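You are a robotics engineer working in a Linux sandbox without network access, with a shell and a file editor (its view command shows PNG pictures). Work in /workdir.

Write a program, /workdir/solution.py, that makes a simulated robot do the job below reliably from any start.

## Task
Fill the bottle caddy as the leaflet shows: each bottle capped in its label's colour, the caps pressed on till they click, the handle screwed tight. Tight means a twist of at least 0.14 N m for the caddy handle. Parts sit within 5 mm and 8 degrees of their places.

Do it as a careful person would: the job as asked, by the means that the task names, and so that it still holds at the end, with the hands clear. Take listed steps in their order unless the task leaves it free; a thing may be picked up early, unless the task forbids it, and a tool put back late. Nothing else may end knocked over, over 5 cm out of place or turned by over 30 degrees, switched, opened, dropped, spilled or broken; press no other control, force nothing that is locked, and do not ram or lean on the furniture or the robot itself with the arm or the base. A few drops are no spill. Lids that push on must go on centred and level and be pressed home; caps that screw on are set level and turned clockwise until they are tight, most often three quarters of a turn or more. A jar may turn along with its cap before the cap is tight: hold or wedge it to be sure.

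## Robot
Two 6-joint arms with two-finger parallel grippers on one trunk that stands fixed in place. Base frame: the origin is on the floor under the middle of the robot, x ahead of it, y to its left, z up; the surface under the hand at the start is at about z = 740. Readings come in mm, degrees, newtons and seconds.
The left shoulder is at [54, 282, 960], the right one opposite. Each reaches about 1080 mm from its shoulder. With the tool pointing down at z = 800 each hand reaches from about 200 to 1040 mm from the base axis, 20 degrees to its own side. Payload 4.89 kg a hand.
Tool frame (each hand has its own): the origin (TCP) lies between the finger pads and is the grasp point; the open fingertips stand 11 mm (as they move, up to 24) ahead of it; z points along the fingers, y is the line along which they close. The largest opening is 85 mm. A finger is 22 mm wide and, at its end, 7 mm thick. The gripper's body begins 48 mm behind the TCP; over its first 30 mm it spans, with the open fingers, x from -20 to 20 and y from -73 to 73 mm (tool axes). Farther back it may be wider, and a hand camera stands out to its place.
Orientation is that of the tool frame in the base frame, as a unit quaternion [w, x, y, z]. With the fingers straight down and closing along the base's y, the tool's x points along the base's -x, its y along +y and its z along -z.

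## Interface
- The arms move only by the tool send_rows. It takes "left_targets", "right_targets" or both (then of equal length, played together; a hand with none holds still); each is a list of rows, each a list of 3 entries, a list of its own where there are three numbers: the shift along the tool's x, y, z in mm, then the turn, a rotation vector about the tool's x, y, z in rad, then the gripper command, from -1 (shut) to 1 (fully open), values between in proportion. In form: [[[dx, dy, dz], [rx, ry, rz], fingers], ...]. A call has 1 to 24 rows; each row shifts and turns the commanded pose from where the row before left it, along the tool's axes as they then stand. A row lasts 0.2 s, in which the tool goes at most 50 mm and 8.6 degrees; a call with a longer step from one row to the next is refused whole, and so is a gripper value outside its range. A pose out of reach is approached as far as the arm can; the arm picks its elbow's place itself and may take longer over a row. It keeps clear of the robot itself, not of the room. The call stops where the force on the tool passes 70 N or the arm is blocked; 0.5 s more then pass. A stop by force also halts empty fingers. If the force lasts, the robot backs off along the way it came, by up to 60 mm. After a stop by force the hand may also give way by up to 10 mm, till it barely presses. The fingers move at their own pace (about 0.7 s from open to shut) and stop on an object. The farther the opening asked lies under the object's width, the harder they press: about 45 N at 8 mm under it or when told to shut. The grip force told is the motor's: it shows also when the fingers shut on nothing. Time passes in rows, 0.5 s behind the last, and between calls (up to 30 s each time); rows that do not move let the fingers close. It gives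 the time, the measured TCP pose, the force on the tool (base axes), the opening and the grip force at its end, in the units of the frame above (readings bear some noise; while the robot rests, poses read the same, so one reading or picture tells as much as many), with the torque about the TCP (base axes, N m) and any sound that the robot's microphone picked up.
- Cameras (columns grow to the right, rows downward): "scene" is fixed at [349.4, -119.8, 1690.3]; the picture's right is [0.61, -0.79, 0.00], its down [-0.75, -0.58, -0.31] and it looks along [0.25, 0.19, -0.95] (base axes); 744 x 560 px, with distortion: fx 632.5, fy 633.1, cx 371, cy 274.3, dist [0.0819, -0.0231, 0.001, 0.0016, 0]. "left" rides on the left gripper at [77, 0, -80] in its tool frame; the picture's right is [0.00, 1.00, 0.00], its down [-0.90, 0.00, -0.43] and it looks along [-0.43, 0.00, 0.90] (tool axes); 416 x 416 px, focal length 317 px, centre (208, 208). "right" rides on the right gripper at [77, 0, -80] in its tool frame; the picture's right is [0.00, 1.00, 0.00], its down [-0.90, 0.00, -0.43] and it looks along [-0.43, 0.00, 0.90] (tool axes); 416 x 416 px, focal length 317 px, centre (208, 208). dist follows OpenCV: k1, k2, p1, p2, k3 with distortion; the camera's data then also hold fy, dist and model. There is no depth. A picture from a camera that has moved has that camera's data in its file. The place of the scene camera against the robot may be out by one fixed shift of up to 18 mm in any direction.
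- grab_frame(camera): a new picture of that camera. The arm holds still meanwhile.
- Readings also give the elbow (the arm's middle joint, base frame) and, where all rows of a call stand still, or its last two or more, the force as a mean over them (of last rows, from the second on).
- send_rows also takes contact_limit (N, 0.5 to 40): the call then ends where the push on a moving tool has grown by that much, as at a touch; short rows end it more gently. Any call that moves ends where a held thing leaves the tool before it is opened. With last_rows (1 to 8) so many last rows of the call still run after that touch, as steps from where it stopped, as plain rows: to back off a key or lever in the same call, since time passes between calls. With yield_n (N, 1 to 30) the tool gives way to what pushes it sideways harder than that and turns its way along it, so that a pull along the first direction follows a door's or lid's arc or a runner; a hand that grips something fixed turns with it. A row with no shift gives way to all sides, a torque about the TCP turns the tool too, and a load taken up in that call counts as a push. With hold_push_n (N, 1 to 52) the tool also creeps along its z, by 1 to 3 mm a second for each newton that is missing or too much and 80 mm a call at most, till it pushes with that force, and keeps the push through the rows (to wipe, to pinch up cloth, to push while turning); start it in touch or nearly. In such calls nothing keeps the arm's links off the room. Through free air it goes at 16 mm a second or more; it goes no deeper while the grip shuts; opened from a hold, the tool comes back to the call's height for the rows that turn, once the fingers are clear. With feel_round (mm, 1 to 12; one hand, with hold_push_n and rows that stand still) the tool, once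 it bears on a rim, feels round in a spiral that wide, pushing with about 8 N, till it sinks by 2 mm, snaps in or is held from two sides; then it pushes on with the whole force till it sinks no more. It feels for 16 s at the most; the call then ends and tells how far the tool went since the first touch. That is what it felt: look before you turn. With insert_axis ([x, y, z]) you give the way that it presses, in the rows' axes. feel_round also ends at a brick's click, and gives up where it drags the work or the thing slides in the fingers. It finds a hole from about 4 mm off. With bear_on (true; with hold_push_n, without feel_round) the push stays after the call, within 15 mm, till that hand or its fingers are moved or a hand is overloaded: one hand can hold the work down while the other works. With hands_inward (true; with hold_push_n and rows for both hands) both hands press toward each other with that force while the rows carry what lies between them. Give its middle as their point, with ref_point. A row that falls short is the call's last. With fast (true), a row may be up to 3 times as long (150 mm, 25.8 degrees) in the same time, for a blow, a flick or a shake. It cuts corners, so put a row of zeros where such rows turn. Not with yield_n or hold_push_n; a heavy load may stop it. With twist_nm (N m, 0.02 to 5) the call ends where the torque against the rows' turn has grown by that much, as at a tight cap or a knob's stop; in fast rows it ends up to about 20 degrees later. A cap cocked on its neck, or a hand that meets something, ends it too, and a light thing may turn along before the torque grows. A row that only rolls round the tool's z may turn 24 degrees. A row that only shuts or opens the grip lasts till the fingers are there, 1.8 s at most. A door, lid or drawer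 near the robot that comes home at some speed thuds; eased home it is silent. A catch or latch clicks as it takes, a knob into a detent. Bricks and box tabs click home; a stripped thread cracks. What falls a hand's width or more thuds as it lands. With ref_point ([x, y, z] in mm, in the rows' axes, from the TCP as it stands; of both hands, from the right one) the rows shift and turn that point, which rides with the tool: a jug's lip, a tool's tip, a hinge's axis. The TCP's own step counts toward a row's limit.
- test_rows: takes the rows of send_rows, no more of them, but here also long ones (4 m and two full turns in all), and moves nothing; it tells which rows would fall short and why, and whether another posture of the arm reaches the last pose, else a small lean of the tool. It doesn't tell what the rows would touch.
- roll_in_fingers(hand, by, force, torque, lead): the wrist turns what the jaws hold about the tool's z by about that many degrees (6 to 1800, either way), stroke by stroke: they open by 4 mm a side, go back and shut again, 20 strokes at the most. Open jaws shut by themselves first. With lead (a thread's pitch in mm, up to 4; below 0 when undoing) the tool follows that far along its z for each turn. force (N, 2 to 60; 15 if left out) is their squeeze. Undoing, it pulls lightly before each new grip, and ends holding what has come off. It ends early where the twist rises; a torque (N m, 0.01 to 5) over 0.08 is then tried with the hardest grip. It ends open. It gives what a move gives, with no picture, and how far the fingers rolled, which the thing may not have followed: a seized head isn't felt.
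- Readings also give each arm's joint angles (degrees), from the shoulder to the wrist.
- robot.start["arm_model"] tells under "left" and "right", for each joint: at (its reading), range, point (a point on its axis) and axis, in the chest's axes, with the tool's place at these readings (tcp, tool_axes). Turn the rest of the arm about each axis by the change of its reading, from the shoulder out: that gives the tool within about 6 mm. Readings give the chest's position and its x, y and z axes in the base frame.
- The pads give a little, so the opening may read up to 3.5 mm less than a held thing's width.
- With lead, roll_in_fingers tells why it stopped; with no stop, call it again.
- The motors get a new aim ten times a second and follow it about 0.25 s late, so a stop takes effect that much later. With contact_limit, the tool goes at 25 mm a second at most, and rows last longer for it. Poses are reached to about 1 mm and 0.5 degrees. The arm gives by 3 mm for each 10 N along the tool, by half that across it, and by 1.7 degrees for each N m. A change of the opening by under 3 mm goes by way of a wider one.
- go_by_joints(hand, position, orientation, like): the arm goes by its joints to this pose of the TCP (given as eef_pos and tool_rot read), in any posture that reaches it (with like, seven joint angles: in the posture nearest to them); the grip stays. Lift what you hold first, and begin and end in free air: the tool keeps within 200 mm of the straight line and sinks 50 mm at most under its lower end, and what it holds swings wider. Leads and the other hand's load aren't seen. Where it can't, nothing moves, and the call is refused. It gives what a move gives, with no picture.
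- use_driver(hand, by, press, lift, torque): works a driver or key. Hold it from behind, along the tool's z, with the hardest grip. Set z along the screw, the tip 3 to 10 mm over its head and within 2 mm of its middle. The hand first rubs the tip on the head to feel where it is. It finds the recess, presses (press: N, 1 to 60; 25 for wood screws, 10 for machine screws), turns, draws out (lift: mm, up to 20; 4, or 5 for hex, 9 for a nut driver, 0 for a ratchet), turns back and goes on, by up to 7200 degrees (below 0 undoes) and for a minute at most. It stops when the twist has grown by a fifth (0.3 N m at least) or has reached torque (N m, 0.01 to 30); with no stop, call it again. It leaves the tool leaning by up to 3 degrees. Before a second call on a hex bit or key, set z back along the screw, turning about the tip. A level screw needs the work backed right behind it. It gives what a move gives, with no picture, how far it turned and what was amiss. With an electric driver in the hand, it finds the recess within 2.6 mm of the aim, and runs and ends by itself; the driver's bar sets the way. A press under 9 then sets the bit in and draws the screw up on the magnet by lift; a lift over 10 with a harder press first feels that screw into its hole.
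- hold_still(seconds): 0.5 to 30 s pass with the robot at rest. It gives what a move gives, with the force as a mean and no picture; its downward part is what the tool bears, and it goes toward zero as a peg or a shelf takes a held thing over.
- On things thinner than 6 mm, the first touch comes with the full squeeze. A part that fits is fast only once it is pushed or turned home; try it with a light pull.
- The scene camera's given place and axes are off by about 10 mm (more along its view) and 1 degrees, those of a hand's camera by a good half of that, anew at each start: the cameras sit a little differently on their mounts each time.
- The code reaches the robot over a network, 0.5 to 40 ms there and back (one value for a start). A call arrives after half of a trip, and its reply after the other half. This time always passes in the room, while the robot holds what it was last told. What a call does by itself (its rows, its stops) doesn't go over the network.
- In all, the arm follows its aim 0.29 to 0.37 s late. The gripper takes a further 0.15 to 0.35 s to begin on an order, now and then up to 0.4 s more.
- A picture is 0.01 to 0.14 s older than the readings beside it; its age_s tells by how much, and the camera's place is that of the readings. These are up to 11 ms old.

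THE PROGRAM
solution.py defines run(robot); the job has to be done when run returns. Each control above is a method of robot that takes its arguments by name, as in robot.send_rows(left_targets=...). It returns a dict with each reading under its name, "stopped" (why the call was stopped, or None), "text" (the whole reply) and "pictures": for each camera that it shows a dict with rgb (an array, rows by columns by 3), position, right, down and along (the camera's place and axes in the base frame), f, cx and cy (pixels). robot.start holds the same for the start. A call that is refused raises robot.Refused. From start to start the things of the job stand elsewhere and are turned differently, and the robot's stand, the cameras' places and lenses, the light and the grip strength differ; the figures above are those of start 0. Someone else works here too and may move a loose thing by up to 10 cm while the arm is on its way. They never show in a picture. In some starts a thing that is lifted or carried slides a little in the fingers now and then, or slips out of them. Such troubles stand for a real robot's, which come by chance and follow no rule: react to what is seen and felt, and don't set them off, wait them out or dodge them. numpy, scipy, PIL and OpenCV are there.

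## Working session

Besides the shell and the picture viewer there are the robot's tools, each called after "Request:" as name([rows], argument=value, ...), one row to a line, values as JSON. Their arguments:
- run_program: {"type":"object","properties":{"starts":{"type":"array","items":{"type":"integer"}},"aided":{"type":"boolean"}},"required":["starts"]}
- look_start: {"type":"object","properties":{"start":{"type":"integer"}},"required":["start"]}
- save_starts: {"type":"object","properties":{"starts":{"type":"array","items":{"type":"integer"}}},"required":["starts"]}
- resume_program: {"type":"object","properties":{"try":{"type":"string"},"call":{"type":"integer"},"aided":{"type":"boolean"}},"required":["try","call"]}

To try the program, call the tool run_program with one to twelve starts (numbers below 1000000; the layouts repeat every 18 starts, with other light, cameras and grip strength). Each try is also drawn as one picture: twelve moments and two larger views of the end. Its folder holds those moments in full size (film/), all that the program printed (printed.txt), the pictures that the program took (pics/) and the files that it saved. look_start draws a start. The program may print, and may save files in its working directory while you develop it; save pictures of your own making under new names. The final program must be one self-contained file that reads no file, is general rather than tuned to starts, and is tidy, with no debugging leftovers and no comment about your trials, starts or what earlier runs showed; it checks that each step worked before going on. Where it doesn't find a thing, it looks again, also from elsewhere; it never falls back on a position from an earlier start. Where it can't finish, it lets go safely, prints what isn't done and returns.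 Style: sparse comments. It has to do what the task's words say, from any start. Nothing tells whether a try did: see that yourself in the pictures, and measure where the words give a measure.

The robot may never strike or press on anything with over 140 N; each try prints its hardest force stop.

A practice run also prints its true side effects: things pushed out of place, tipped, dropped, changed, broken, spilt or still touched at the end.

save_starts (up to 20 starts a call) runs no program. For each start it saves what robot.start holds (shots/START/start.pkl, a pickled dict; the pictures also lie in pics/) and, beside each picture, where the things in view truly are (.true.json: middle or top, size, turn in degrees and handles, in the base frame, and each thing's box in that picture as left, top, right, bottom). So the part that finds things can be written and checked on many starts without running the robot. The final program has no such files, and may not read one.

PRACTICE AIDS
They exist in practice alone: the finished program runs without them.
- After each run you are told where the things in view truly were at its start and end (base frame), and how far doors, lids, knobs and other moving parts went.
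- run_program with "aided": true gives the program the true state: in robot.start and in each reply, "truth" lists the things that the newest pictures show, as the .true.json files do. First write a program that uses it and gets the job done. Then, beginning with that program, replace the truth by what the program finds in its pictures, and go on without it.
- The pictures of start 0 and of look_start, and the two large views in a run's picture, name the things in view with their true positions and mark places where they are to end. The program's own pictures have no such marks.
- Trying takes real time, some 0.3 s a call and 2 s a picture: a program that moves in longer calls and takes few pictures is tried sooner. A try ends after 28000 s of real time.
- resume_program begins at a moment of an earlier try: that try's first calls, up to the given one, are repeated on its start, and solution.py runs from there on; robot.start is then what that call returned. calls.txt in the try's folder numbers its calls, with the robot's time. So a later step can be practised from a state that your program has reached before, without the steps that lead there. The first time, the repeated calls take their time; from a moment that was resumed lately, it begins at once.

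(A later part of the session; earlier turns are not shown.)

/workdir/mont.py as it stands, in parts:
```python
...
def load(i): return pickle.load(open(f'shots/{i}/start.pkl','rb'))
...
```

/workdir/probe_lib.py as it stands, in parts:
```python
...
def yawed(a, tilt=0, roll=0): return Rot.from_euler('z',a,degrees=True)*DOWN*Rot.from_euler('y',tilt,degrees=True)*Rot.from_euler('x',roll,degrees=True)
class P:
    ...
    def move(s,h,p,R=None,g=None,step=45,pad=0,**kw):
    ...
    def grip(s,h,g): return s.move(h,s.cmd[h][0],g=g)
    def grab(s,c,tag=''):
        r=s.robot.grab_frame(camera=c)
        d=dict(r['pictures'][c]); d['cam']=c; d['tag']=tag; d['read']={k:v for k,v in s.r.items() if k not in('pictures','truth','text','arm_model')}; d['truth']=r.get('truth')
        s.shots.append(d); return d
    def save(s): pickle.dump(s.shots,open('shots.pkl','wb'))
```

```bash
cd /workdir; cut -c1-200 runs/004_start0/printed.txt | head -32; python3 - <<'E'
import pickle,cv2,numpy as np
from scipy.spatial.transform import Rotation as Rot
sh=pickle.load(open('runs/004_start0/shots.pkl','rb'))
for s in sh:
    h=s['cam']; r=s['read']; q=r[h+'_tool_rot']; R=Rot.from_quat([*q[1:],q[0]]).as_matrix()
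    C=np.array([s['right'],s['down'],s['along']]).T
    d=s['position']-np.array(r[h+'_eef_pos'])
    Rm=R.T@C
    a=np.arctan2(-Rm[0,2],Rm[2,2])
    A=np.radians(25.5); M=np.array([[0,1,0],[-np.cos(A),0,-np.sin(A)],[-np.sin(A),0,np.cos(A)]]).T
    R2=C@M.T
    print(h,(R2.T@d).round(2),(d-R2@[76.8,0,-79.9]).round(2),np.degrees(a).round(2),Rot.from_matrix(R2.T@R).as_rotvec(degrees=True).round(2))
ims=[s['rgb'] for s in sh[:12]]
cv2.imwrite('v/a.png',np.vstack([np.hstack(ims[i:i+4]) for i in (0,4,8)])[...,::-1])
E
```

```text
right want [ 400. -380. 1100.] err [ 0.  -0.1 -1.2] ang [ 0.23 -0.34  0.  ] None 1.6 F [0.3, -0.1, 0.6] w 85.3 0.0 [-16.5, -24.8, 0.0, 115.6, 91.0, 89.8, -16.5]
left want [ 680.   -6. 1000.] err [-1.6  3.1  0.1] ang [0. 0. 0.] None 4.7 F [-0.8, 0.3, 0.1] w 85.3 0.0 [24.1, 36.0, 0.0, 63.0, 99.0, 90.0, 24.1]
left want [680.  -6. 950.] err [-0.3  1.   0.3] ang [0. 0. 0.] None 6.5 F [0.1, -0.9, 0.6] w 85.3 0.1 [24.2, 37.9, 0.0, 67.3, 105.2, 90.0, 24.2]
left want [680.  -6. 950.] err [-0.5 -0.6  0.2] ang [0.1  0.06 0.1 ] None 8.7 F [-1.0, -0.6, 0.3] w 85.3 0.1 [24.3, 38.1, 0.0, 67.0, 105.0, 90.0, 84.4]
left want [680.  -6. 950.] err [0.4 0.3 0.2] ang [0.08 0.08 0.16] None 10.1 F [-0.6, 0.1, 0.0] w 85.3 0.1 [24.2, 38.1, 0.0, 66.9, 104.9, 90.0, 114.4]
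left want [680.  -6. 950.] err [0.  0.  0.3] ang [ 0.    0.   -0.11] None 13.2 F [0.2, -0.3, -0.3] w 85.3 0.1 [24.3, 38.0, 0.0, 67.1, 105.1, 90.0, 24.1]
left want [680.  -6. 950.] err [0.7 0.5 0.5] ang [-0.1   0.06 -0.  ] None 15.4 F [-0.1, 0.0, 0.3] w 85.3 0.1 [24.2, 38.1, 0.0, 67.0, 105.0, 89.9, -35.8]
left want [680.  -6. 950.] err [0.6 0.4 0.6] ang [-0.08  0.08 -0.  ] None 16.8 F [-0.3, -0.1, -0.3] w 85.3 0.1 [24.2, 38.1, 0.0, 66.9, 104.9, 89.9, -65.9]
left want [680.  -6. 950.] err [-0.4  0.2 -0.2] ang [ 0.   -0.11 -0.11] None 19.8 F [0.1, 0.0, 0.4] w 85.3 0.1 [24.2, 37.9, 0.0, 67.3, 105.3, 90.0, 24.2]
left want [600.  -6. 950.] err [-0.1  1.   0.4] ang [-0.14  0.04  0.09] None 21.2 F [0.7, 0.2, -0.2] w 85.3 0.1 [31.4, 24.2, 0.0, 99.0, 144.9, 102.6, 29.0]
left want [700.  -6. 960.] err [-0.2 -0.5 -1. ] ang [ 0.11  0.04 -0.02] None 23.1 F [0.0, 0.1, -0.2] w 85.3 0.1 [21.4, 53.6, 0.0, 35.5, 70.3, 82.9, 20.2]
left want [660.  44. 960.] err [ 0.2 -1.  -0.1] ang [ 0.19  0.11 -0.02] None 24.6 F [0.1, 0.2, 0.3] w 85.3 0.1 [14.6, 27.6, 0.0, 86.1, 118.8, 70.8, 15.4]
left want [660. -56. 960.] err [0.3 1.1 0.5] ang [ 0.04 -0.13  0.09] None 26.4 F [0.7, 0.0, 0.0] w 85.3 0.1 [33.5, 48.8, 0.0, 46.0, 83.5, 106.6, 35.3]
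left want [680.  -6. 900.] err [ 0.5 -0.3  0.9] ang [0.11 0.11 0.11] None 27.7 F [0.2, 0.0, 0.5] w 85.3 0.1 [24.3, 40.4, 0.0, 70.6, 110.8, 90.1, 24.4]
left want [ 680.   -6. 1000.] err [ 0.9 -0.9  1.4] ang [0.11 0.   0.11] None 28.9 F [0.1, -0.3, -0.4] w 85.3 0.0 [24.3, 36.7, 0.0, 61.6, 98.3, 90.1, 24.4]
left want [ 680.   -6. 1000.] err [ 0.9 -1.   1.1] ang [0.23 0.11 0.11] None 30.5 F [-0.4, -1.4, -1.0] w 85.3 0.2 [24.3, 36.8, 0.0, 61.6, 98.2, 90.1, 24.4]
left want [ 681.   -6. 1000.] err [ 0.8 -0.6  1.2] ang [0.23 0.11 0.11] None 31.4 F [0.3, 0.2, -0.3] w 85.3 0.1 [24.2, 36.8, 0.0, 61.5, 98.2, 90.1, 24.3]
left want [ 682.   -6. 1000.] err [ 1.1 -0.5  1.1] ang [0.23 0.11 0.11] None 32.1 F [-0.1, 0.6, -0.1] w 85.3 0.1 [24.2, 37.0, 0.0, 61.2, 98.0, 90.1, 24.3]
left want [ 681.   -6. 1000.] err [ 0.6 -0.5  0.2] ang [0.11 0.11 0.11] None 32.9 F [0.6, 0.2, -0.4] w 85.3 0.0 [24.2, 36.8, 0.0, 61.6, 98.3, 90.1, 24.3]
left want [ 680.   -6. 1000.] err [ 0.7 -1.3  0.2] ang [0.23 0.11 0.11] None 33.7 F [0.1, 0.2, -0.2] w 85.3 0.1 [24.3, 36.8, 0.0, 61.7, 98.3, 90.1, 24.4]
left want [ 680.    -5.5 1000. ] err [ 0.5 -0.8  0.2] ang [0.23 0.11 0.11] None 34.5 F [-0.4, 1.0, -1.2] w 85.3 0.1 [24.3, 36.6, 0.0, 61.9, 98.4, 90.1, 24.4]
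left want [ 680.   -5. 1000.] err [ 0.5 -1.3  0.3] ang [0.23 0.11 0.11] None 35.3 F [-0.1, 0.4, 0.1] w 85.3 0.0 [24.3, 36.6, 0.0, 61.9, 98.4, 90.1, 24.4]
left want [ 680.   -6. 1000.] err [ 0.4 -0.3  0.3] ang [0.23 0.11 0.11] None 36.1 F [-0.3, 0.0, 0.8] w 85.3 0.0 [24.3, 36.6, 0.0, 61.9, 98.4, 90.1, 24.4]
left want [ 400.  380. 1100.] err [-2.  -0.4  0.2] ang [-0.23 -0.23  0.  ] None 38.9 F [0.3, -0.8, 0.4] w 85.3 0.1 [-16.6, -25.1, 0.0, 115.5, 90.6, 89.7, -16.6]
right want [ 680.   -6. 1000.] err [-0.1 -0.6 -0.7] ang [0. 0. 0.] None 42.5 F [0.1, 0.6, -0.3] w 85.3 0.0 [23.3, 35.4, 0.0, 64.2, 99.6, 90.0, 23.3]
right want [680.  -6. 950.] err [ 0.1 -0.7 -1.1] ang [0. 0. 0.] None 44.4 F [-0.3, -0.2, -0.4] w 85.3 0.1 [23.3, 37.1, 0.0, 68.9, 106.0, 90.0, 23.3]
right want [680.  -6. 950.] err [ 0.1 -0.6 -1. ] ang [0.1  0.06 0.26] None 46.6 F [-1.4, 0.2, -0.1] w 85.3 0.1 [23.3, 37.1, 0.0, 68.9, 106.0, 89.9, -36.9]
right want [680.  -6. 950.] err [-0.4 -0.2  0.3] ang [0.08 0.08 0.  ] None 48.0 F [0.2, 0.9, -0.3] w 85.3 0.1 [23.3, 37.0, 0.0, 68.8, 105.8, 89.9, -66.7]
right want [680.  -6. 950.] err [0.6 0.7 0.4] ang [ 0.   -0.11  0.11] None 51.0 F [0.1, -0.6, -0.8] w 85.3 0.1 [23.4, 37.1, 0.0, 68.6, 105.8, 90.1, 23.3]
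right want [680.  -6. 950.] err [-0.2  0.2 -0.1] ang [-0.1   0.06 -0.26] None 53.3 F [0.5, 0.0, -0.5] w 85.3 0.1 [23.4, 37.1, 0.0, 68.7, 105.7, 90.1, 83.6]
right want [680.  -6. 950.] err [ 0.   0.1 -1. ] ang [-0.08  0.08 -0.16] None 54.7 F [0.4, 0.3, -0.5] w 85.3 0.1 [23.4, 37.2, 0.0, 68.6, 105.7, 90.1, 113.6]
right want [680.  -6. 950.] err [ 0.7  1.1 -0.1] ang [ 0.   -0.11 -0.11] None 57.7 F [-0.9, 0.3, -0.8] w 85.3 0.0 [23.4, 37.2, 0.0, 68.6, 105.9, 90.0, 23.5]
left [ 76.61  -1.45 -79.98] [ 0.18 -1.45  0.09] 25.49 [-0.   -0.01  0.04]
left [ 76.72  -1.45 -79.68] [ 0.08 -1.45 -0.22] 25.49 [ 0.   -0.01  0.03]
left [ 78.23  -0.65 -79.89] [-0.15 -1.56 -0.02] 25.43 [-0.   -0.07  0.01]
left [ 7.890e+01 -7.000e-02 -8.001e+01] [ 0.07 -2.09  0.1 ] 25.42 [ 0.04 -0.08  0.11]
left [ 76.61  -1.54 -79.78] [ 0.18 -1.55 -0.11] 25.49 [-0.01 -0.01  0.02]
left [ 75.43  -0.72 -79.52] [ 0.07 -1.56 -0.38] 25.46 [ 0.   -0.04  0.06]
left [ 75.23   0.48 -79.86] [ 0.48 -1.56 -0.04] 25.46 [-0.03 -0.04  0.03]
left [ 76.83  -1.21 -79.77] [-0.03 -1.22 -0.13] 25.44 [ 0.   -0.06  0.1 ]
left [ 76.69  -1.2  -79.63] [ 0.22 -1.21 -0.19] 25.47 [-0.03 -0.03 -0.02]
left [ 76.63  -1.58 -79.87] [ 0.15 -1.58 -0.09] 25.48 [-0.05 -0.02 -0.  ]
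left [ 76.54  -1.19 -79.37] [ 0.28 -1.31 -0.1 ] 25.52 [-0.03  0.02  0.02]
left [ 76.71  -1.3  -80.16] [ 0.08 -1.3  -0.2 ] 25.46 [ 0.01 -0.03  0.06]
left [ 76.95  -1.29 -79.97] [-0.14 -1.29  0.06] 25.51 [0.01 0.01 0.06]
left [ 76.78  -1.42 -79.83] [ 0.02 -1.4  -0.08] 25.44 [ 0.02 -0.06  0.04]
left [ 76.86  -1.38 -79.85] [-0.06 -1.38 -0.05] 25.5 [-0.07  0.    0.03]
right [ 76.92  -0.22 -79.97] [-0.13 -0.22  0.08] 25.48 [ 0.02 -0.02  0.03]
right [ 76.92  -0.15 -79.99] [-0.11 -0.15  0.08] 25.49 [ 0.   -0.01  0.03]
right [ 77.27  -0.14 -79.84] [-0.1  -0.47 -0.07] 25.47 [-0.01 -0.03 -0.06]
right [ 77.01  -0.4  -79.88] [ 0.41 -0.21 -0.01] 25.48 [ 0.   -0.02  0.05]
right [ 76.79  -0.35 -80.01] [ 0.02 -0.36  0.11] 25.47 [-0.04 -0.03  0.03]
right [ 76.54   0.1  -80.03] [ 0.22 -0.17  0.13] 25.54 [0.02 0.04 0.13]
right [ 76.87   0.13 -79.93] [0.13 0.07 0.02] 25.51 [ 0.01  0.01 -0.04]
right [ 76.88  -0.33 -79.71] [-0.09 -0.33 -0.18] 25.47 [ 0.02 -0.03  0.07]
right [ 76.66  -0.18 -79.91] [ 0.12 -0.17  0.07] 25.5 [0.01 0.   0.08]
right [ 76.87  -0.13 -79.93] [-0.05 -0.13  0.05] 25.54 [-0.04  0.04  0.01]
right [ 76.65  -0.   -80.05] [0.16 0.04 0.14] 25.5 [-0.03 -0.   -0.  ]
right [ 76.71  -0.45 -80.25] [ 0.09 -0.54  0.19] 25.51 [ 0.04  0.01 -0.01]
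right [ 7.664e+01 -7.000e-02 -8.007e+01] [ 0.16 -0.07  0.16] 25.47 [-0.07 -0.03 -0.03]
right [ 76.69  -0.25 -79.83] [ 0.12 -0.25 -0.09] 25.44 [ 0.01 -0.06  0.02]
right [ 76.57  -0.22 -79.84] [ 0.24 -0.23 -0.07] 25.45 [-0.09 -0.05  0.02]
```

View /workdir/v/a.png

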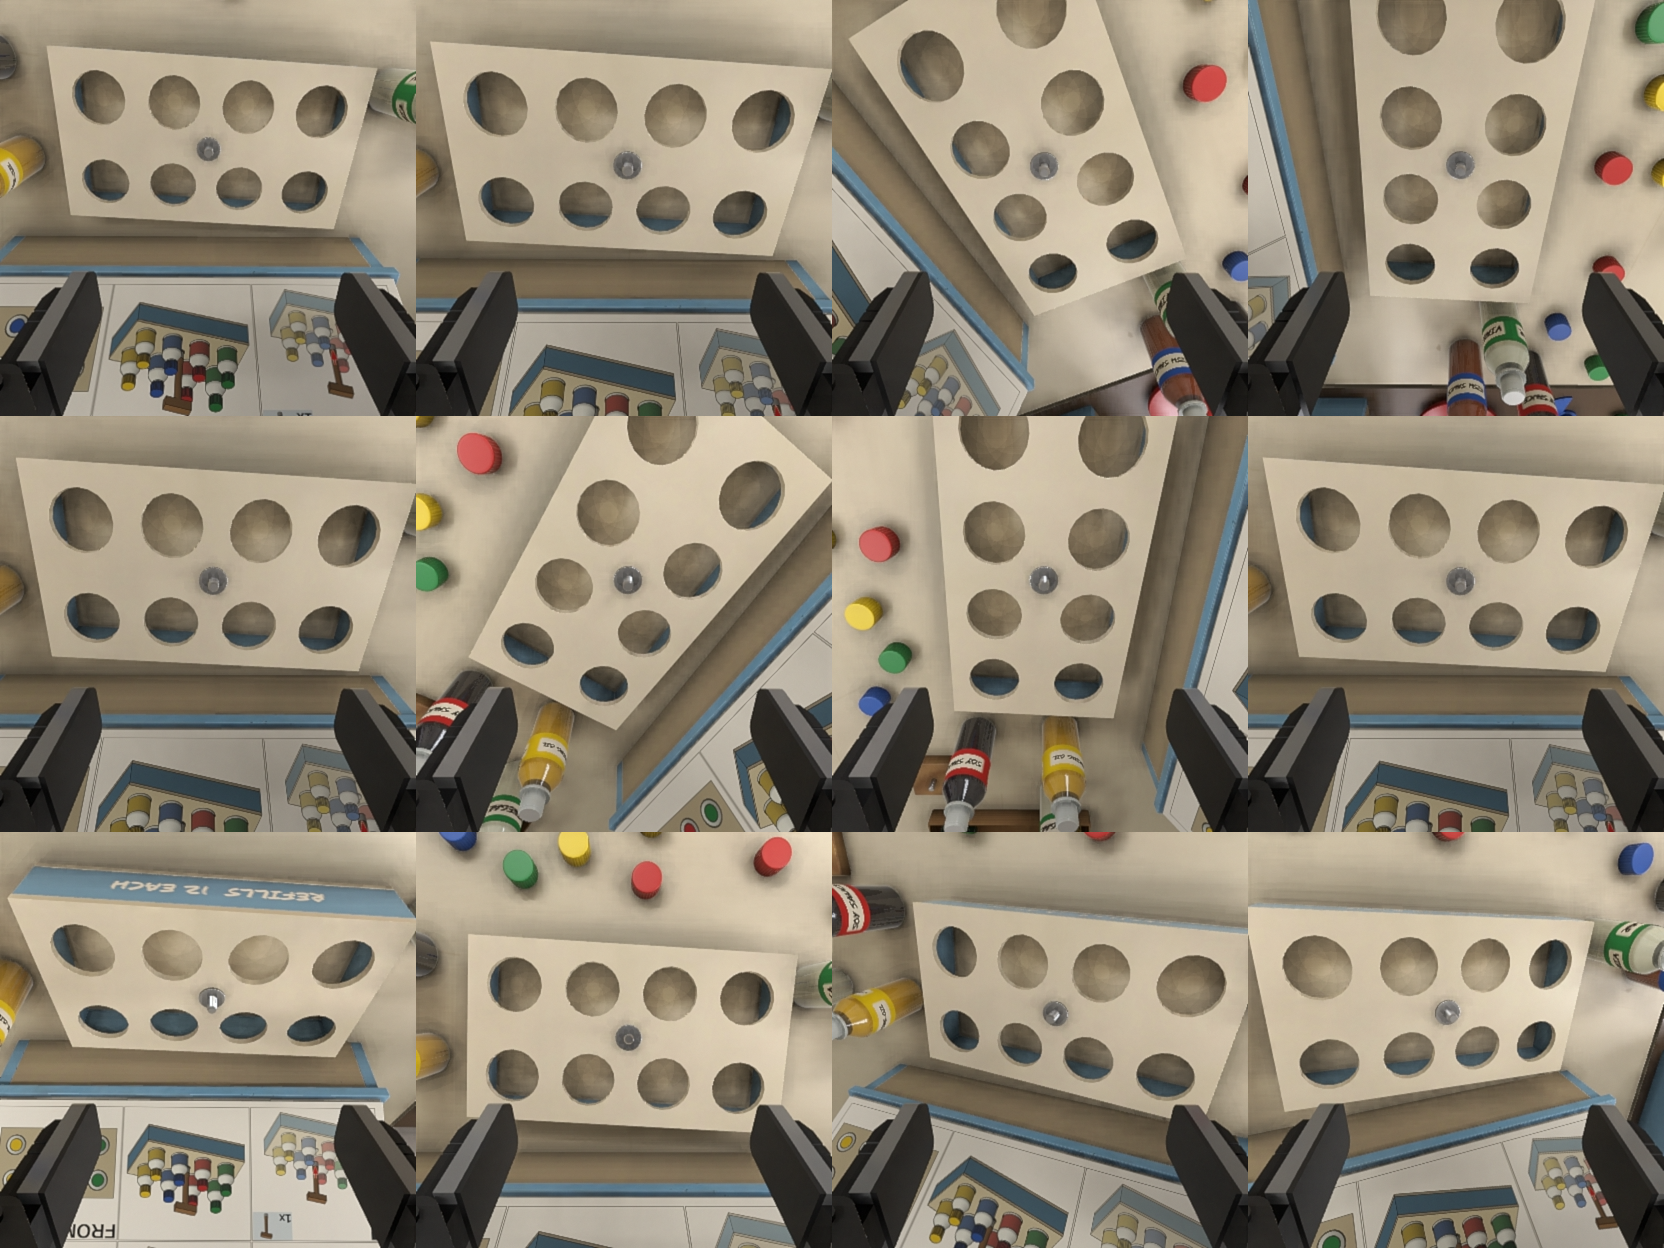

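```bash
cd /workdir; cat > geo.py <<'E'
import numpy as np, cv2, pickle
from scipy.spatial.transform import Rotation as Rot
from scipy.optimize import least_squares
from scipy.ndimage import map_coordinates
def axes(s):
    C=np.array([s['right'],s['down'],s['along']]).T
    u,_,vt=np.linalg.svd(C); return u@vt
def proj(s,P,m):
    C=axes(s) if 'C' not in s else s['C']; s['C']=C
    q=((P-s['position'])@C-m[:3])@Rot.from_rotvec(m[3:6]).as_matrix()
    f=s['f']*(1+(m[6] if len(m)>6 else 0))
    return q[...,:2]/q[...,2:]*f+[s['cx'],s['cy']]
def caddy_pts(c,g,n=32,eps=0):
    px,py,r,z,L,W=g
    a=np.linspace(0,2*np.pi,n,endpoint=False)
    pts=[];nrm=[]
    for i in(-1.5,-.5,.5,1.5):
        for j in(-.5,.5):
            d=np.c_[np.cos(a),np.sin(a)]
            pts.append([j*py,i*px]+r*d); nrm.append(d)
    t=np.linspace(-.95,.95,30)
    for sg in(-1,1):
        pts.append(np.c_[t*0+sg*W,t*L]); nrm.append(np.tile([-sg,0],(30,1)))
        pts.append(np.c_[t*W,t*0+sg*L]); nrm.append(np.tile([0,-sg],(30,1)))
    p=np.vstack(pts)+eps*np.vstack(nrm)
    R=np.array([[np.cos(c[2]),-np.sin(c[2])],[np.sin(c[2]),np.cos(c[2])]])
    p=p@R.T+c[:2]
    return np.c_[p,np.full(len(p),z)]
def measure(gray,uv,n,w):
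    t=np.arange(-w,w+.01,.5)
    xy=uv[:,None]+t[None,:,None]*n[:,None]
    pr=map_coordinates(gray,[xy[...,1],xy[...,0]],order=1,mode='nearest')
    g=pr[:,2:]-pr[:,:-2]; t=t[1:-1]
    # outermost strong edge
    k=np.argmax(g*np.exp(t/w*0.3),1); k=np.clip(k,1,len(t)-2); i=np.arange(len(uv))
    a,b,c=g[i,k-1],g[i,k],g[i,k+1]
    d=t[k]+0.5*np.clip(0.5*(a-c)/np.minimum(a-2*b+c,-1e-6),-1,1)
    ok=(b>2)&(uv>w+1).all(1)&(uv<414-w).all(1)&(pr.min(1)>45)
    return uv+d[:,None]*n,ok
E
cat > cal.py <<'E'
from geo import *
sh=pickle.load(open('runs/004_start0/shots.pkl','rb'))
for h in('left','right'):
    S=[s for s in sh if s['cam']==h]
    for s in S: s['g']=cv2.GaussianBlur(cv2.cvtColor(s['rgb'],cv2.COLOR_RGB2GRAY).astype(np.float32),(0,0),.7)
    x=np.r_[np.zeros(7),680,-6,np.radians(-3),62,72,23,790,134,76.]
    for it,w in enumerate([16,12,8,5,3,3,2,2]):
        obs=[]
        for s in S:
            uv=proj(s,caddy_pts(x[7:10],x[10:]),x[:7]); n=proj(s,caddy_pts(x[7:10],x[10:],eps=.1),x[:7])-uv; n/=np.linalg.norm(n,axis=1)[:,None]
            e,ok=measure(s['g'],uv,n,w); obs.append((e,n,ok))
        def res(x,split=False):
            P=caddy_pts(x[7:10],x[10:])
            r=[((proj(s,P,x[:7])-e)*n).sum(1)[ok] for s,(e,n,ok) in zip(S,obs)]
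            return r if split else np.r_[np.concatenate(r),x[6]*(1e4 if it<5 else 0)]
        o=least_squares(res,x,loss='cauchy',f_scale=w/6,x_scale=np.r_[1,1,1,.004,.004,.004,.004,1,1,.01,np.ones(6)]); x=o.x
        if it in(4,7): print(h,w,'t',x[:3].round(2),'r',np.degrees(x[3:6]).round(2),'f',x[6].round(4),'c',x[7:9].round(2),np.degrees(x[9]).round(2),'g',x[10:].round(2),np.median(abs(o.fun)).round(3),len(o.fun))
    print([np.median(abs(r)).round(2).item() for r in res(x,True)])
E
python3 cal.py
```

```text
left 3 t [-4.91  0.02  2.34] r [-0.47  0.49 -0.49] f 0.0 c [680.15  -7.01] -2.88 g [ 63.85  75.75  22.05 795.01 133.77  75.89] 0.222 5317
left 2 t [-4.94  0.    1.82] r [-0.47  0.5  -0.5 ] f 0.0027 c [680.18  -7.04] -2.87 g [ 63.85  75.76  22.09 795.01 133.67  75.87] 0.198 5339
[0.21, 0.21, 0.17, 0.19, 0.21, 0.26, 0.18, 0.16, 0.25, 0.17, 0.25, 0.19, 0.25, 0.16, 0.17]
right 3 t [ 5.41  0.65 -5.95] r [-0.13  0.97 -0.15] f 0.0 c [680.07  -5.69] -3.15 g [ 63.61  75.5   21.78 794.78 133.54  75.86] 0.234 5350
right 2 t [ 5.45  0.57 -6.26] r [-0.14  0.96 -0.14] f 0.0016 c [680.08  -5.72] -3.15 g [ 63.63  75.53  21.84 794.78 133.44  75.82] 0.204 5375
[0.2, 0.2, 0.24, 0.16, 0.2, 0.24, 0.19, 0.19, 0.2, 0.19, 0.26, 0.21, 0.31, 0.15, 0.16]
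```

```bash
cd /workdir; cat >> geo.py <<'E'
M0={'left':np.r_[-4.91,0.02,2.34,np.radians([-.47,.49,-.49])],'right':np.r_[5.41,.65,-5.95,np.radians([-.13,.97,-.15])]}
def ray(s,uv,m):
    C=axes(s); d=np.r_[(np.array(uv,float)-[s['cx'],s['cy']])/s['f'],1]
    return s['position']+C@m[:3], C@Rot.from_rotvec(m[3:6]).as_matrix()@d
def onplane(s,uv,m,z,ax=2):
    o,d=ray(s,uv,m); return o+d*(z-o[ax])/d[ax]
def tri(rays):
    A=sum(np.eye(3)-np.outer(d,d)/(d@d) for o,d in rays); b=sum((np.eye(3)-np.outer(d,d)/(d@d))@o for o,d in rays)
    return np.linalg.solve(A,b)
E
python3 - <<'E'
from geo import *
sh=pickle.load(open('runs/003_start0/shots.pkl','rb'))
a,b=[list(s['pictures'].values())[0] for s in sh[6:8]]
m=M0['right']
f=lambda x,y:((x+.5)/1.5-.5,(y+.5)/1.5-.5)
print(onplane(a,f(290,279),m,740),onplane(b,f(918-624,407),m,740))
print(tri([ray(a,f(298,449),m),ray(b,f(930-624,597),m)]))
print(tri([ray(a,f(264,335),m),ray(b,f(903-624,520),m)]))
E
```

```text
[ 478.78098822 -282.96187763  740.        ] [ 479.92589488 -283.76150062  740.        ]
[ 508.28199173 -275.96394834  860.51151467]
[ 455.24256436 -288.69019713  858.51858828]
```

```bash
cd /workdir; cat probe_lib.py > solution.py; cat >> solution.py <<'E'
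def G(w): return w/42.5-1
def run(robot):
    p=P(robot)
    # right looks along +y
    p.move('right',[450,-250,1080],yawed(90,-64.5))
    p.move('left',[408,55,1000],yawed(0),g=G(60)); p.grab('left')
    p.move('left',[408,55,930],yawed(0)); p.grab('left')
    p.move('left',[408,55,875],yawed(0)); p.grab('left')
    p.grip('left',G(10)); p.grab('left'); p.grip('left',G(50))
    p.move('left',[408,55,865]); p.grip('left',G(10)); p.grab('left'); p.grip('left',G(50))
    p.move('left',[408,55,850]); p.grip('left',G(10)); p.grab('left'); p.grip('left',G(60))
    p.move('left',[408,55,830]); p.grip('left',G(10)); p.grab('left'); p.grip('left',G(60))
    p.move('left',[408,55,875]); p.grip('left',-1)
    p.move('left',[408,55,1000],pad=3); print(p.r['text'])
    p.move('left',[450,-60,1060]); p.grab('left'); p.grab('right')
    p.move('left',[450,20,940]); p.grab('right')
    p.move('left',[450,20,940],yawed(-90));p.grab('right')
    p.move('left',[408,55,940],yawed(0))
    p.move('left',[408,55,885]); p.move('left',[408,55,870],contact_limit=5,step=3); print(p.r['text'])
    r=robot.send_rows(left_targets=[[[0,0,0],[0,0,0],1]]); print(r['text'])
    r=robot.send_rows(left_targets=[[[0,0,-40],[0,0,0],1]]*2); print(r['text']); p.r=r; p.g['left']=1
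    p.cmd['left']=(np.array(r['left_eef_pos']),p.cmd['left'][1])
    p.move('left',[516,128,950],g=G(45)); p.grab('left')
    p.move('left',[516,128,850]); p.grab('left')
    p.move('left',[516,128,800]); p.grab('left')
    p.move('left',[516,128,768]); p.grab('left')
    p.grip('left',-1); p.grab('left')
    p.move('left',[516,128,950]); p.grab('left')
    p.move('left',[450,-100,1000]); p.grab('right')
    p.move('left',[450,-100,1060]); p.grab('right')
    p.move('left',[516,128,950]); p.move('left',[516,128,769]); p.grip('left',G(45)); p.move('left',[516,128,1000])
    p.move('left',[450,200,1080],yawed(-90,-64.5),g=1)
    p.move('right',[450,-283,1050],yawed(13.5))
    p.move('right',[481,-283,950]); p.grab('right')
    p.move('right',[481,-283,900]); p.grab('right')
    p.move('right',[481,-283,862],g=G(40)); p.grab('right')
    p.grip('right',-1); p.grab('right')
    p.move('right',[481,-283,1060],pad=3); print(p.r['text'])
    p.move('right',[450,0,1060],yawed(0)); p.grab('right'); p.grab('left')
    p.move('right',[450,0,1060],yawed(90)); p.grab('left')
    p.move('right',[450,30,1160],yawed(0)); p.grab('left')
    p.move('right',[450,-30,1060],yawed(90,-50)); p.grab('left')
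    p.save()
E
```

```text
(no output)
```

Request:
run_program(starts=[0])

```text
start 0: the program ran to its end; ended at 82 s after 77 calls; force stops 0; side effects: caddy handle is still touched; picture: runs/005_start0/film.png
truly, at the start (base frame, mm): bottle caddy middle [680.0, -6.0, 775.0], turned -93.0 degrees; small vinegar bottle middle [634.0, 174.0, 801.0], turned 166.0 degrees; small vinegar bottle middle [700.0, -313.0, 801.0], turned 92.0 degrees; small soy sauce bottle middle [605.0, -210.0, 801.0], turned 110.0 degrees; small soy sauce bottle middle [589.0, 278.0, 801.0], turned -104.0 degrees; small fish sauce bottle middle [669.0, 259.0, 801.0], turned 99.0 degrees; small fish sauce bottle middle [391.0, -52.0, 801.0], turned 166.0 degrees; small cooking oil bottle middle [408.0, 55.0, 801.0], turned 58.0 degrees; small cooking oil bottle middle [702.0, -204.0, 801.0], turned -124.0 degrees; bottle cap middle [496.0, 283.0, 749.0], turned -119.0 degrees; bottle cap middle [529.0, -105.0, 749.0], turned 157.0 degrees; bottle cap middle [516.0, 128.0, 749.0], turned 172.0 degrees; bottle cap middle [537.0, 11.0, 749.0], turned 9.0 degrees; bottle cap middle [495.0, -163.0, 749.0], turned -73.0 degrees; bottle cap middle [558.0, 211.0, 749.0], turned 161.0 degrees; bottle cap middle [508.0, -55.0, 749.0], turned -95.0 degrees
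truly, at the end (base frame, mm): bottle caddy middle [680.0, -6.0, 775.0], turned -93.0 degrees; small vinegar bottle middle [634.0, 174.0, 801.0], turned 166.0 degrees; small vinegar bottle middle [700.0, -313.0, 801.0], turned 92.0 degrees; small soy sauce bottle middle [605.0, -210.0, 801.0], turned 110.0 degrees; small soy sauce bottle middle [589.0, 278.0, 801.0], turned -104.0 degrees; small fish sauce bottle middle [669.0, 259.0, 801.0], turned 99.0 degrees; small fish sauce bottle middle [391.0, -52.0, 801.0], turned 166.0 degrees; small cooking oil bottle middle [408.0, 54.0, 801.0], turned 57.0 degrees; small cooking oil bottle middle [702.0, -204.0, 801.0], turned -124.0 degrees; bottle cap middle [496.0, 283.0, 749.0], turned -119.0 degrees; bottle cap middle [505.0, 218.0, 749.0], turned 178.0 degrees; bottle cap middle [537.0, 11.0, 749.0], turned 9.0 degrees; bottle cap middle [495.0, -163.0, 749.0], turned -73.0 degrees; bottle cap middle [558.0, 211.0, 749.0], turned 161.0 degrees; caddy handle middle [449.0, 14.0, 1023.0], turned -90.0 degrees; spindle nut middle [435.0, 404.0, 748.0], turned 90.0 degrees
] w 84.7 0.1 [-20.0, -11.6, 0.0, 121.1, 74.4, 32.0, -129.7]
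right want [ 450. -283. 1050.] err [-0.7 -0.4 -0.1] ang [ 0.04 -0.34  0.05] None 63.0 F [0.6, 0.2, 0.0] w 85.3 0.0 [0.3, -12.8, 0.0, 115.0, 102.5, 89.9, -13.3]
right want [ 481. -283.  950.] err [-0.8  0.8  0.5] ang [ 0.04 -0.34  0.17] None 64.2 F [0.3, -0.2, 0.1] w 85.3 0.0 [0.4, -2.8, 0.0, 122.2, 119.6, 89.9, -13.3]
right want [ 481. -283.  900.] err [ 0.2  0.3 -0.2] ang [ 0.04 -0.34  0.17] None 65.2 F [-0.2, 0.1, -0.4] w 85.3 0.2 [0.4, 1.8, 0.0, 126.6, 128.7, 89.9, -13.3]
right want [ 481. -283.  862.] err [ 0.8 -0.7 -0.9] ang [ 0.13 -0.1   0.17] None 66.6 F [0.2, -0.2, 0.3] w 40.1 0.1 [0.2, 6.3, 0.0, 129.1, 135.6, 89.8, -13.5]
right want [ 481. -283.  862.] err [ 0.8 -0.7 -0.9] ang [ 0.24 -0.09  0.17] None 68.0 F [-0.5, 0.5, 0.3] w 16.5 44.2 [0.2, 6.3, 0.0, 129.1, 135.6, 89.8, -13.5]
right want [ 481. -283. 1060.] err [-2.1  0.5  0.5] ang [ 0.24 -0.09  0.17] None 70.2 F [0.0, 0.3, -0.2] w 16.5 45.0 [0.4, -8.8, 0.0, 110.2, 101.5, 89.8, -13.4]
clock: 70.2
left_eef_pos: [450.4, 201.2, 1082.5]
left_tool_rot: [0.375, 0.598, 0.6, -0.378]
left_force: [0.8, -0.6, 0.6]
left_mean force: [-0.02, 0.19, -0.06]
left_wrist_torque: [0.0, 0.02, 0.03]
left_width: 84.7
left_gripper_force: 0.0
left_joint angles: [-20.0, -11.4, 0.0, 121.0, 74.1, 32.2, -129.7]
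left_elbow: [-20.2, 385.5, 1378.2]
right_eef_pos: [478.9, -282.5, 1060.5]
right_tool_rot: [0.001, -0.119, 0.993, 0.002]
right_force: [0.0, 0.3, -0.2]
right_mean force: [-0.39, -0.46, 0.19]
right_wrist_torque: [-0.02, -0.01, 0.03]
right_width: 16.5
right_gripper_force: 45.0
right_joint angles: [0.4, -8.8, 0.0, 110.2, 101.5, 89.8, -13.4]
right_elbow: [-5.8, -413.6, 1381.6]
right joints allow a turn about the tool's z of: [180.0, -160.0]
chest position: [-0.1, -0.2, 959.7]
chest axes: [[1.0, 0.0, 0.0], [0.0, 1.0, 0.0], [0.0, 0.0, 1.0]]
right want [ 450.    0. 1060.] err [-1.2  1.9 -0.5] ang [ 0.   -0.23  0.  ] None 72.2 F [0.1, 0.3, 0.5] w 16.5 44.4 [33.9, 9.9, 0.0, 91.4, 101.5, 90.1, 33.9]
right want [ 450.    0. 1060.] err [-1.1  0.1  1.1] ang [-0.08 -0.08 -0.08] None 75.2 F [0.4, -0.3, 0.1] w 16.5 45.0 [33.7, 9.7, 0.0, 91.4, 101.2, 90.2, -56.2]
right want [ 450.   30. 1160.] err [-2.1 -0.4  0.8] ang [ 0.11 -0.34  0.  ] None 78.3 F [0.4, 0.3, 0.0] w 16.5 44.5 [36.2, 11.7, 0.0, 74.5, 86.5, 90.1, 36.2]
right want [ 450.  -30. 1060.] err [-0.8  0.1  1.5] ang [ 0.09 -0.07 -0.03] None 81.6 F [-0.1, 0.3, 0.6] w 16.5 44.7 [10.0, -3.2, 0.0, 121.9, 130.5, 41.0, -74.7]
```

```bash
cd /workdir; cut -c1-150 runs/005_start0/printed.txt | grep -v -E "^(left|right)_(elbow|joint|wrist|tool)|^chest|^right_" | head -80; python3 - <<'E'
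import pickle,cv2,numpy as np
sh=pickle.load(open('runs/005_start0/shots.pkl','rb'))
ims=[cv2.putText(s['rgb'].copy(),str(i),(5,25),0,.8,(255,0,0),2) for i,s in enumerate(sh)]
print(len(ims)); ims+=[ims[0]*0]*8
cv2.imwrite('v/a.png',np.vstack([np.hstack(ims[i:i+4]) for i in (0,4,8)])[...,::-1])
cv2.imwrite('v/b.png',np.vstack([np.hstack(ims[i:i+4]) for i in (12,16,20,24)])[...,::-1])
E
```

```text
right want [ 450. -250. 1080.] err [-0.6 -0.5 -0.3] ang [ 0.14 -0.32 -0.1 ] None 3.5 F [0.3, 0.1, 0.7] w 85.3 0.0 [-27.2, -10.3, 0.0, 119.0, 64.9, 36.
left want [ 408.   55. 1000.] err [-0.8  0.8 -0.1] ang [ 0.23 -0.11  0.  ] None 5.3 F [0.5, 0.0, -0.5] w 60.3 0.0 [31.1, 2.8, 0.0, 108.5, 111.2, 90.2,
left want [408.  55. 930.] err [-1.2  0.5 -0.6] ang [0.11 0.11 0.  ] None 6.3 F [0.2, -0.3, -0.3] w 60.3 0.1 [31.0, 7.4, 0.0, 115.0, 122.3, 90.0, 31.0
left want [408.  55. 875.] err [-2.   0.2 -0.2] ang [0. 0. 0.] None 7.3 F [-0.7, -0.2, 0.6] w 60.3 0.0 [31.1, 12.3, 0.0, 119.0, 131.2, 90.0, 31.1]
left want [408.  55. 875.] err [-2.   0.1  0. ] ang [0. 0. 0.] None 9.2 F [-1.1, -0.3, -0.4] w 20.1 41.7 [31.1, 12.2, 0.0, 119.0, 131.2, 90.0, 31.1]
left want [408.  55. 875.] err [-2.   0.1  0. ] ang [0. 0. 0.] None 10.6 F [-0.2, 0.2, 0.1] w 50.1 0.1 [31.1, 12.2, 0.0, 119.0, 131.2, 90.0, 31.1]
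left want [408.  55. 865.] err [-1.   0.4 -0.2] ang [0. 0. 0.] None 11.4 F [0.0, 0.5, 0.2] w 50.1 0.0 [31.0, 13.3, 0.0, 119.5, 132.8, 90.0, 31.0]
left want [408.  55. 865.] err [-0.9  0.4 -0.1] ang [0. 0. 0.] None 12.6 F [0.0, -0.6, 0.8] w 27.0 45.2 [31.0, 13.3, 0.0, 119.5, 132.8, 90.0, 31.0]
left want [408.  55. 865.] err [-0.9  0.3 -0.1] ang [0. 0. 0.] None 13.8 F [0.0, -1.8, 0.9] w 49.5 0.1 [31.0, 13.3, 0.0, 119.5, 132.8, 90.0, 31.0]
left want [408.  55. 850.] err [-1.  -0.1  0.1] ang [0. 0. 0.] None 14.6 F [-0.2, -0.2, -0.1] w 49.5 0.0 [31.0, 15.0, 0.0, 120.3, 135.2, 90.0, 31.0]
left want [408.  55. 850.] err [-1.  -0.1  0.3] ang [0.   0.11 0.  ] None 15.8 F [0.1, -0.3, 1.8] w 36.2 44.6 [31.0, 15.0, 0.0, 120.3, 135.2, 90.0, 31
left want [408.  55. 850.] err [-1.  -0.1  0.3] ang [0.   0.11 0.  ] None 17.0 F [0.6, -1.1, 0.4] w 60.6 0.1 [31.0, 15.0, 0.0, 120.3, 135.2, 90.0, 31.
left want [408.  55. 830.] err [0.9 1.2 0.2] ang [0.   0.11 0.  ] None 17.8 F [-1.1, -0.3, 0.1] w 60.6 0.0 [30.8, 17.3, 0.0, 121.2, 138.4, 90.0, 30.8]
left want [408.  55. 830.] err [ 0.8  1.1 -0.1] ang [0.   0.11 0.  ] None 19.2 F [-0.1, -0.7, 1.9] w 41.1 44.5 [30.8, 17.3, 0.0, 121.2, 138.4, 90.0, 3
left want [408.  55. 830.] err [ 0.8  1.1 -0.1] ang [0.   0.11 0.  ] None 20.4 F [0.4, 0.7, -0.5] w 60.2 0.0 [30.8, 17.3, 0.0, 121.2, 138.4, 90.0, 30.
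left want [408.  55. 875.] err [ 1.3  0.5 -0.4] ang [0. 0. 0.] None 21.2 F [0.0, 0.6, -0.2] w 60.2 0.0 [30.8, 12.5, 0.0, 118.7, 131.2, 90.0, 30.8]
left want [408.  55. 875.] err [ 1.3  0.5 -0.4] ang [0.   0.11 0.  ] None 22.8 F [-0.1, 1.6, 0.1] w 20.0 44.6 [30.8, 12.5, 0.0, 118.7, 131.1, 90.0, 30
left want [ 408.   55. 1000.] err [ 1.2  0.6 -0.4] ang [0.   0.11 0.  ] None 24.6 F [0.1, -0.4, -2.7] w 20.0 45.2 [30.8, 2.9, 0.0, 108.4, 111.3, 90.0,
clock: 24.6
left_eef_pos: [409.2, 55.6, 999.6]
left_force: [0.1, -0.4, -2.7]
left_mean force: [-0.68, 0.38, -0.98]
left_width: 20.0
left_gripper_force: 45.2
left joints allow a turn about the tool's z of: [200.0, -140.0]
left want [ 450.  -60. 1060.] err [ 2.3  0.1 -0.6] ang [0.11 0.11 0.  ] None 26.0 F [0.0, 0.3, -1.2] w 20.0 44.9 [38.3, 16.3, 0.0, 83.4, 99.6, 90.0, 3
left want [450.  20. 940.] err [ 1.7 -2.  -0.2] ang [0. 0. 0.] None 27.5 F [-0.2, -0.5, -1.5] w 20.0 45.2 [31.9, 14.0, 0.0, 105.1, 119.1, 90.0, 31.9]
left want [450.  20. 940.] err [-0.4 -0.3  0.2] ang [-0.    0.16  0.16] None 30.5 F [0.0, 0.2, -1.5] w 20.0 45.1 [31.9, 13.6, 0.0, 105.5, 119.0, 89.9,
left want [408.  55. 940.] err [-0.3 -0.4 -0.5] ang [ 0.   -0.11  0.  ] None 33.5 F [-0.4, -0.4, -1.2] w 20.0 44.8 [31.0, 6.7, 0.0, 114.2, 120.9, 90.0
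left want [408.  55. 885.] err [-0.5 -2.   0.3] ang [ 0.   -0.11 -0.11] None 34.5 F [0.0, 0.7, -1.0] w 20.0 45.0 [31.2, 11.5, 0.0, 118.0, 129.6, 90.0,
left want [408.  55. 870.] err [ 0.2 -0.9  4.8] ang [ 0.   -0.11 -0.11] stopped in row 5 (left hand): the force on the tool changed by as much as was 
clock: 36.1
left_eef_pos: [408.2, 54.1, 874.8]
left_force: [0.7, 0.1, 0.8]
left_width: 20.0
left_gripper_force: 45.2
left joints allow a turn about the tool's z of: [200.0, -140.0]
stopped in row 5 (left hand): the force on the tool changed by as much as was asked; the commanded pose now lies on the row's line, as far along as th
clock: 37.7
left_eef_pos: [408.1, 54.1, 874.8]
left_force: [0.4, -0.2, 0.3]
left_mean force: [-0.03, 0.04, 0.1]
left_width: 85.3
left_gripper_force: 0.0
left joints allow a turn about the tool's z of: [200.0, -140.0]
clock: 38.7
left_eef_pos: [407.8, 52.5, 953.2]
left_force: [1.0, 0.6, 0.2]
left_width: 85.3
left_gripper_force: 0.1
left joints allow a turn about the tool's z of: [200.0, -140.0]
left want [516. 128. 950.] err [0.1 2.  0.9] ang [-0.23  0.   -0.11] None 40.1 F [-0.2, -0.2, 0.3] w 45.2 0.0 [18.1, 10.5, 0.0, 107.6, 118.2, 89.9, 18
left want [516. 128. 850.] err [-0.4  2.4 -0.5] ang [-0.11 -0.11 -0.11] None 41.5 F [0.0, -0.1, -1.0] w 45.2 0.1 [18.0, 19.0, 0.0, 114.6, 133.7, 90.0,
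left want [516. 128. 800.] err [-2.7  2.1 -0.7] ang [-0.11 -0.11 -0.11] None 42.5 F [0.0, -0.4, -0.1] w 45.2 0.0 [18.2, 24.4, 0.0, 116.9, 141.4, 90.0,
left want [516. 128. 768.] err [-1.7  2.7 -1.2] ang [-0.11 -0.11 -0.11] None 43.3 F [0.0, -0.1, -0.4] w 45.2 0.0 [18.0, 28.4, 0.0, 117.6, 146.1, 90.0,
left want [516. 128. 768.] err [-1.7  2.7 -1.1] ang [-0.11 -0.11 -0.11] None 45.3 F [0.4, -0.5, 0.5] w 0.0 33.9 [18.0, 28.4, 0.0, 117.7, 146.2, 90.0, 
left want [516. 128. 950.] err [-2.3  1.5  1.2] ang [-0.11 -0.23 -0.11] None 46.9 F [0.3, 0.4, 0.1] w 0.0 34.3 [18.2, 10.2, 0.0, 108.0, 118.5, 89.9, 1
left want [ 450. -100. 1000.] err [ 0.1  0.6 -0.5] ang [ 0.11 -0.11 -0.11] None 48.7 F [-0.2, -0.9, 0.2] w 0.0 34.1 [41.3, 22.2, 0.0, 84.5, 106.7, 90.
left want [ 450. -100. 1060.] err [-0.5  1.8  1. ] ang [-0.11 -0.23 -0.11] None 49.8 F [0.1, -0.9, -0.1] w 0.0 34.0 [41.1, 20.0, 0.0, 78.3, 98.5, 90.0
left want [516. 128. 950.] err [-2.3  1.7  3.2] ang [-0.34 -0.11 -0.11] None 51.6 F [-2.0, -1.0, 0.7] w 0.0 34.0 [18.1, 10.1, 0.0, 107.9, 118.1, 89.7,
left want [516. 128. 769.] err [-0.2  3.6  1.6] ang [-0.11 -0.11 -0.11] None 53.2 F [0.8, 0.0, -0.8] w 0.0 34.1 [17.9, 28.0, 0.0, 117.4, 145.5, 90.0, 
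left want [516. 128. 769.] err [-0.3  3.7  1.6] ang [-0.11 -0.11 -0.11] None 54.6 F [-0.1, 1.3, 0.1] w 44.8 0.0 [17.9, 28.0, 0.0, 117.5, 145.6, 90.0, 
left want [ 516.  128. 1000.] err [1.8 3.3 1.7] ang [-0.11 -0.23 -0.11] None 56.4 F [0.2, 0.1, 0.4] w 44.8 0.1 [17.9, 7.6, 0.0, 103.0, 110.8, 89.9, 17
left want [ 450.  200. 1080.] err [0.8 1.2 2.9] ang [ 0.22 -0.01  0.29] None 59.8 F [-0.2, -0.3, -0.3] w 84.7 0.1 [-20.0, -11.6, 0.0, 121.1, 74.4, 32.
right want [ 450. -283. 1050.] err [-0.7 -0.4 -0.1] ang [ 0.04 -0.34  0.05] None 63.0 F [0.6, 0.2, 0.0] w 85.3 0.0 [0.3, -12.8, 0.0, 115.0, 102.5, 89.
right want [ 481. -283.  950.] err [-0.8  0.8  0.5] ang [ 0.04 -0.34  0.17] None 64.2 F [0.3, -0.2, 0.1] w 85.3 0.0 [0.4, -2.8, 0.0, 122.2, 119.6, 89.
right want [ 481. -283.  900.] err [ 0.2  0.3 -0.2] ang [ 0.04 -0.34  0.17] None 65.2 F [-0.2, 0.1, -0.4] w 85.3 0.2 [0.4, 1.8, 0.0, 126.6, 128.7, 89.
right want [ 481. -283.  862.] err [ 0.8 -0.7 -0.9] ang [ 0.13 -0.1   0.17] None 66.6 F [0.2, -0.2, 0.3] w 40.1 0.1 [0.2, 6.3, 0.0, 129.1, 135.6, 89.8
right want [ 481. -283.  862.] err [ 0.8 -0.7 -0.9] ang [ 0.24 -0.09  0.17] None 68.0 F [-0.5, 0.5, 0.3] w 16.5 44.2 [0.2, 6.3, 0.0, 129.1, 135.6, 89.
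right want [ 481. -283. 1060.] err [-2.1  0.5  0.5] ang [ 0.24 -0.09  0.17] None 70.2 F [0.0, 0.3, -0.2] w 16.5 45.0 [0.4, -8.8, 0.0, 110.2, 101.5, 89
clock: 70.2
left_eef_pos: [450.4, 201.2, 1082.5]
left_force: [0.8, -0.6, 0.6]
left_mean force: [-0.02, 0.19, -0.06]
left_width: 84.7
left_gripper_force: 0.0
right joints allow a turn about the tool's z of: [180.0, -160.0]
right want [ 450.    0. 1060.] err [-1.2  1.9 -0.5] ang [ 0.   -0.23  0.  ] None 72.2 F [0.1, 0.3, 0.5] w 16.5 44.4 [33.9, 9.9, 0.0, 91.4, 101.5, 90.1
right want [ 450.    0. 1060.] err [-1.1  0.1  1.1] ang [-0.08 -0.08 -0.08] None 75.2 F [0.4, -0.3, 0.1] w 16.5 45.0 [33.7, 9.7, 0.0, 91.4, 101.2, 90.
right want [ 450.   30. 1160.] err [-2.1 -0.4  0.8] ang [ 0.11 -0.34  0.  ] None 78.3 F [0.4, 0.3, 0.0] w 16.5 44.5 [36.2, 11.7, 0.0, 74.5, 86.5, 90.1
28
```

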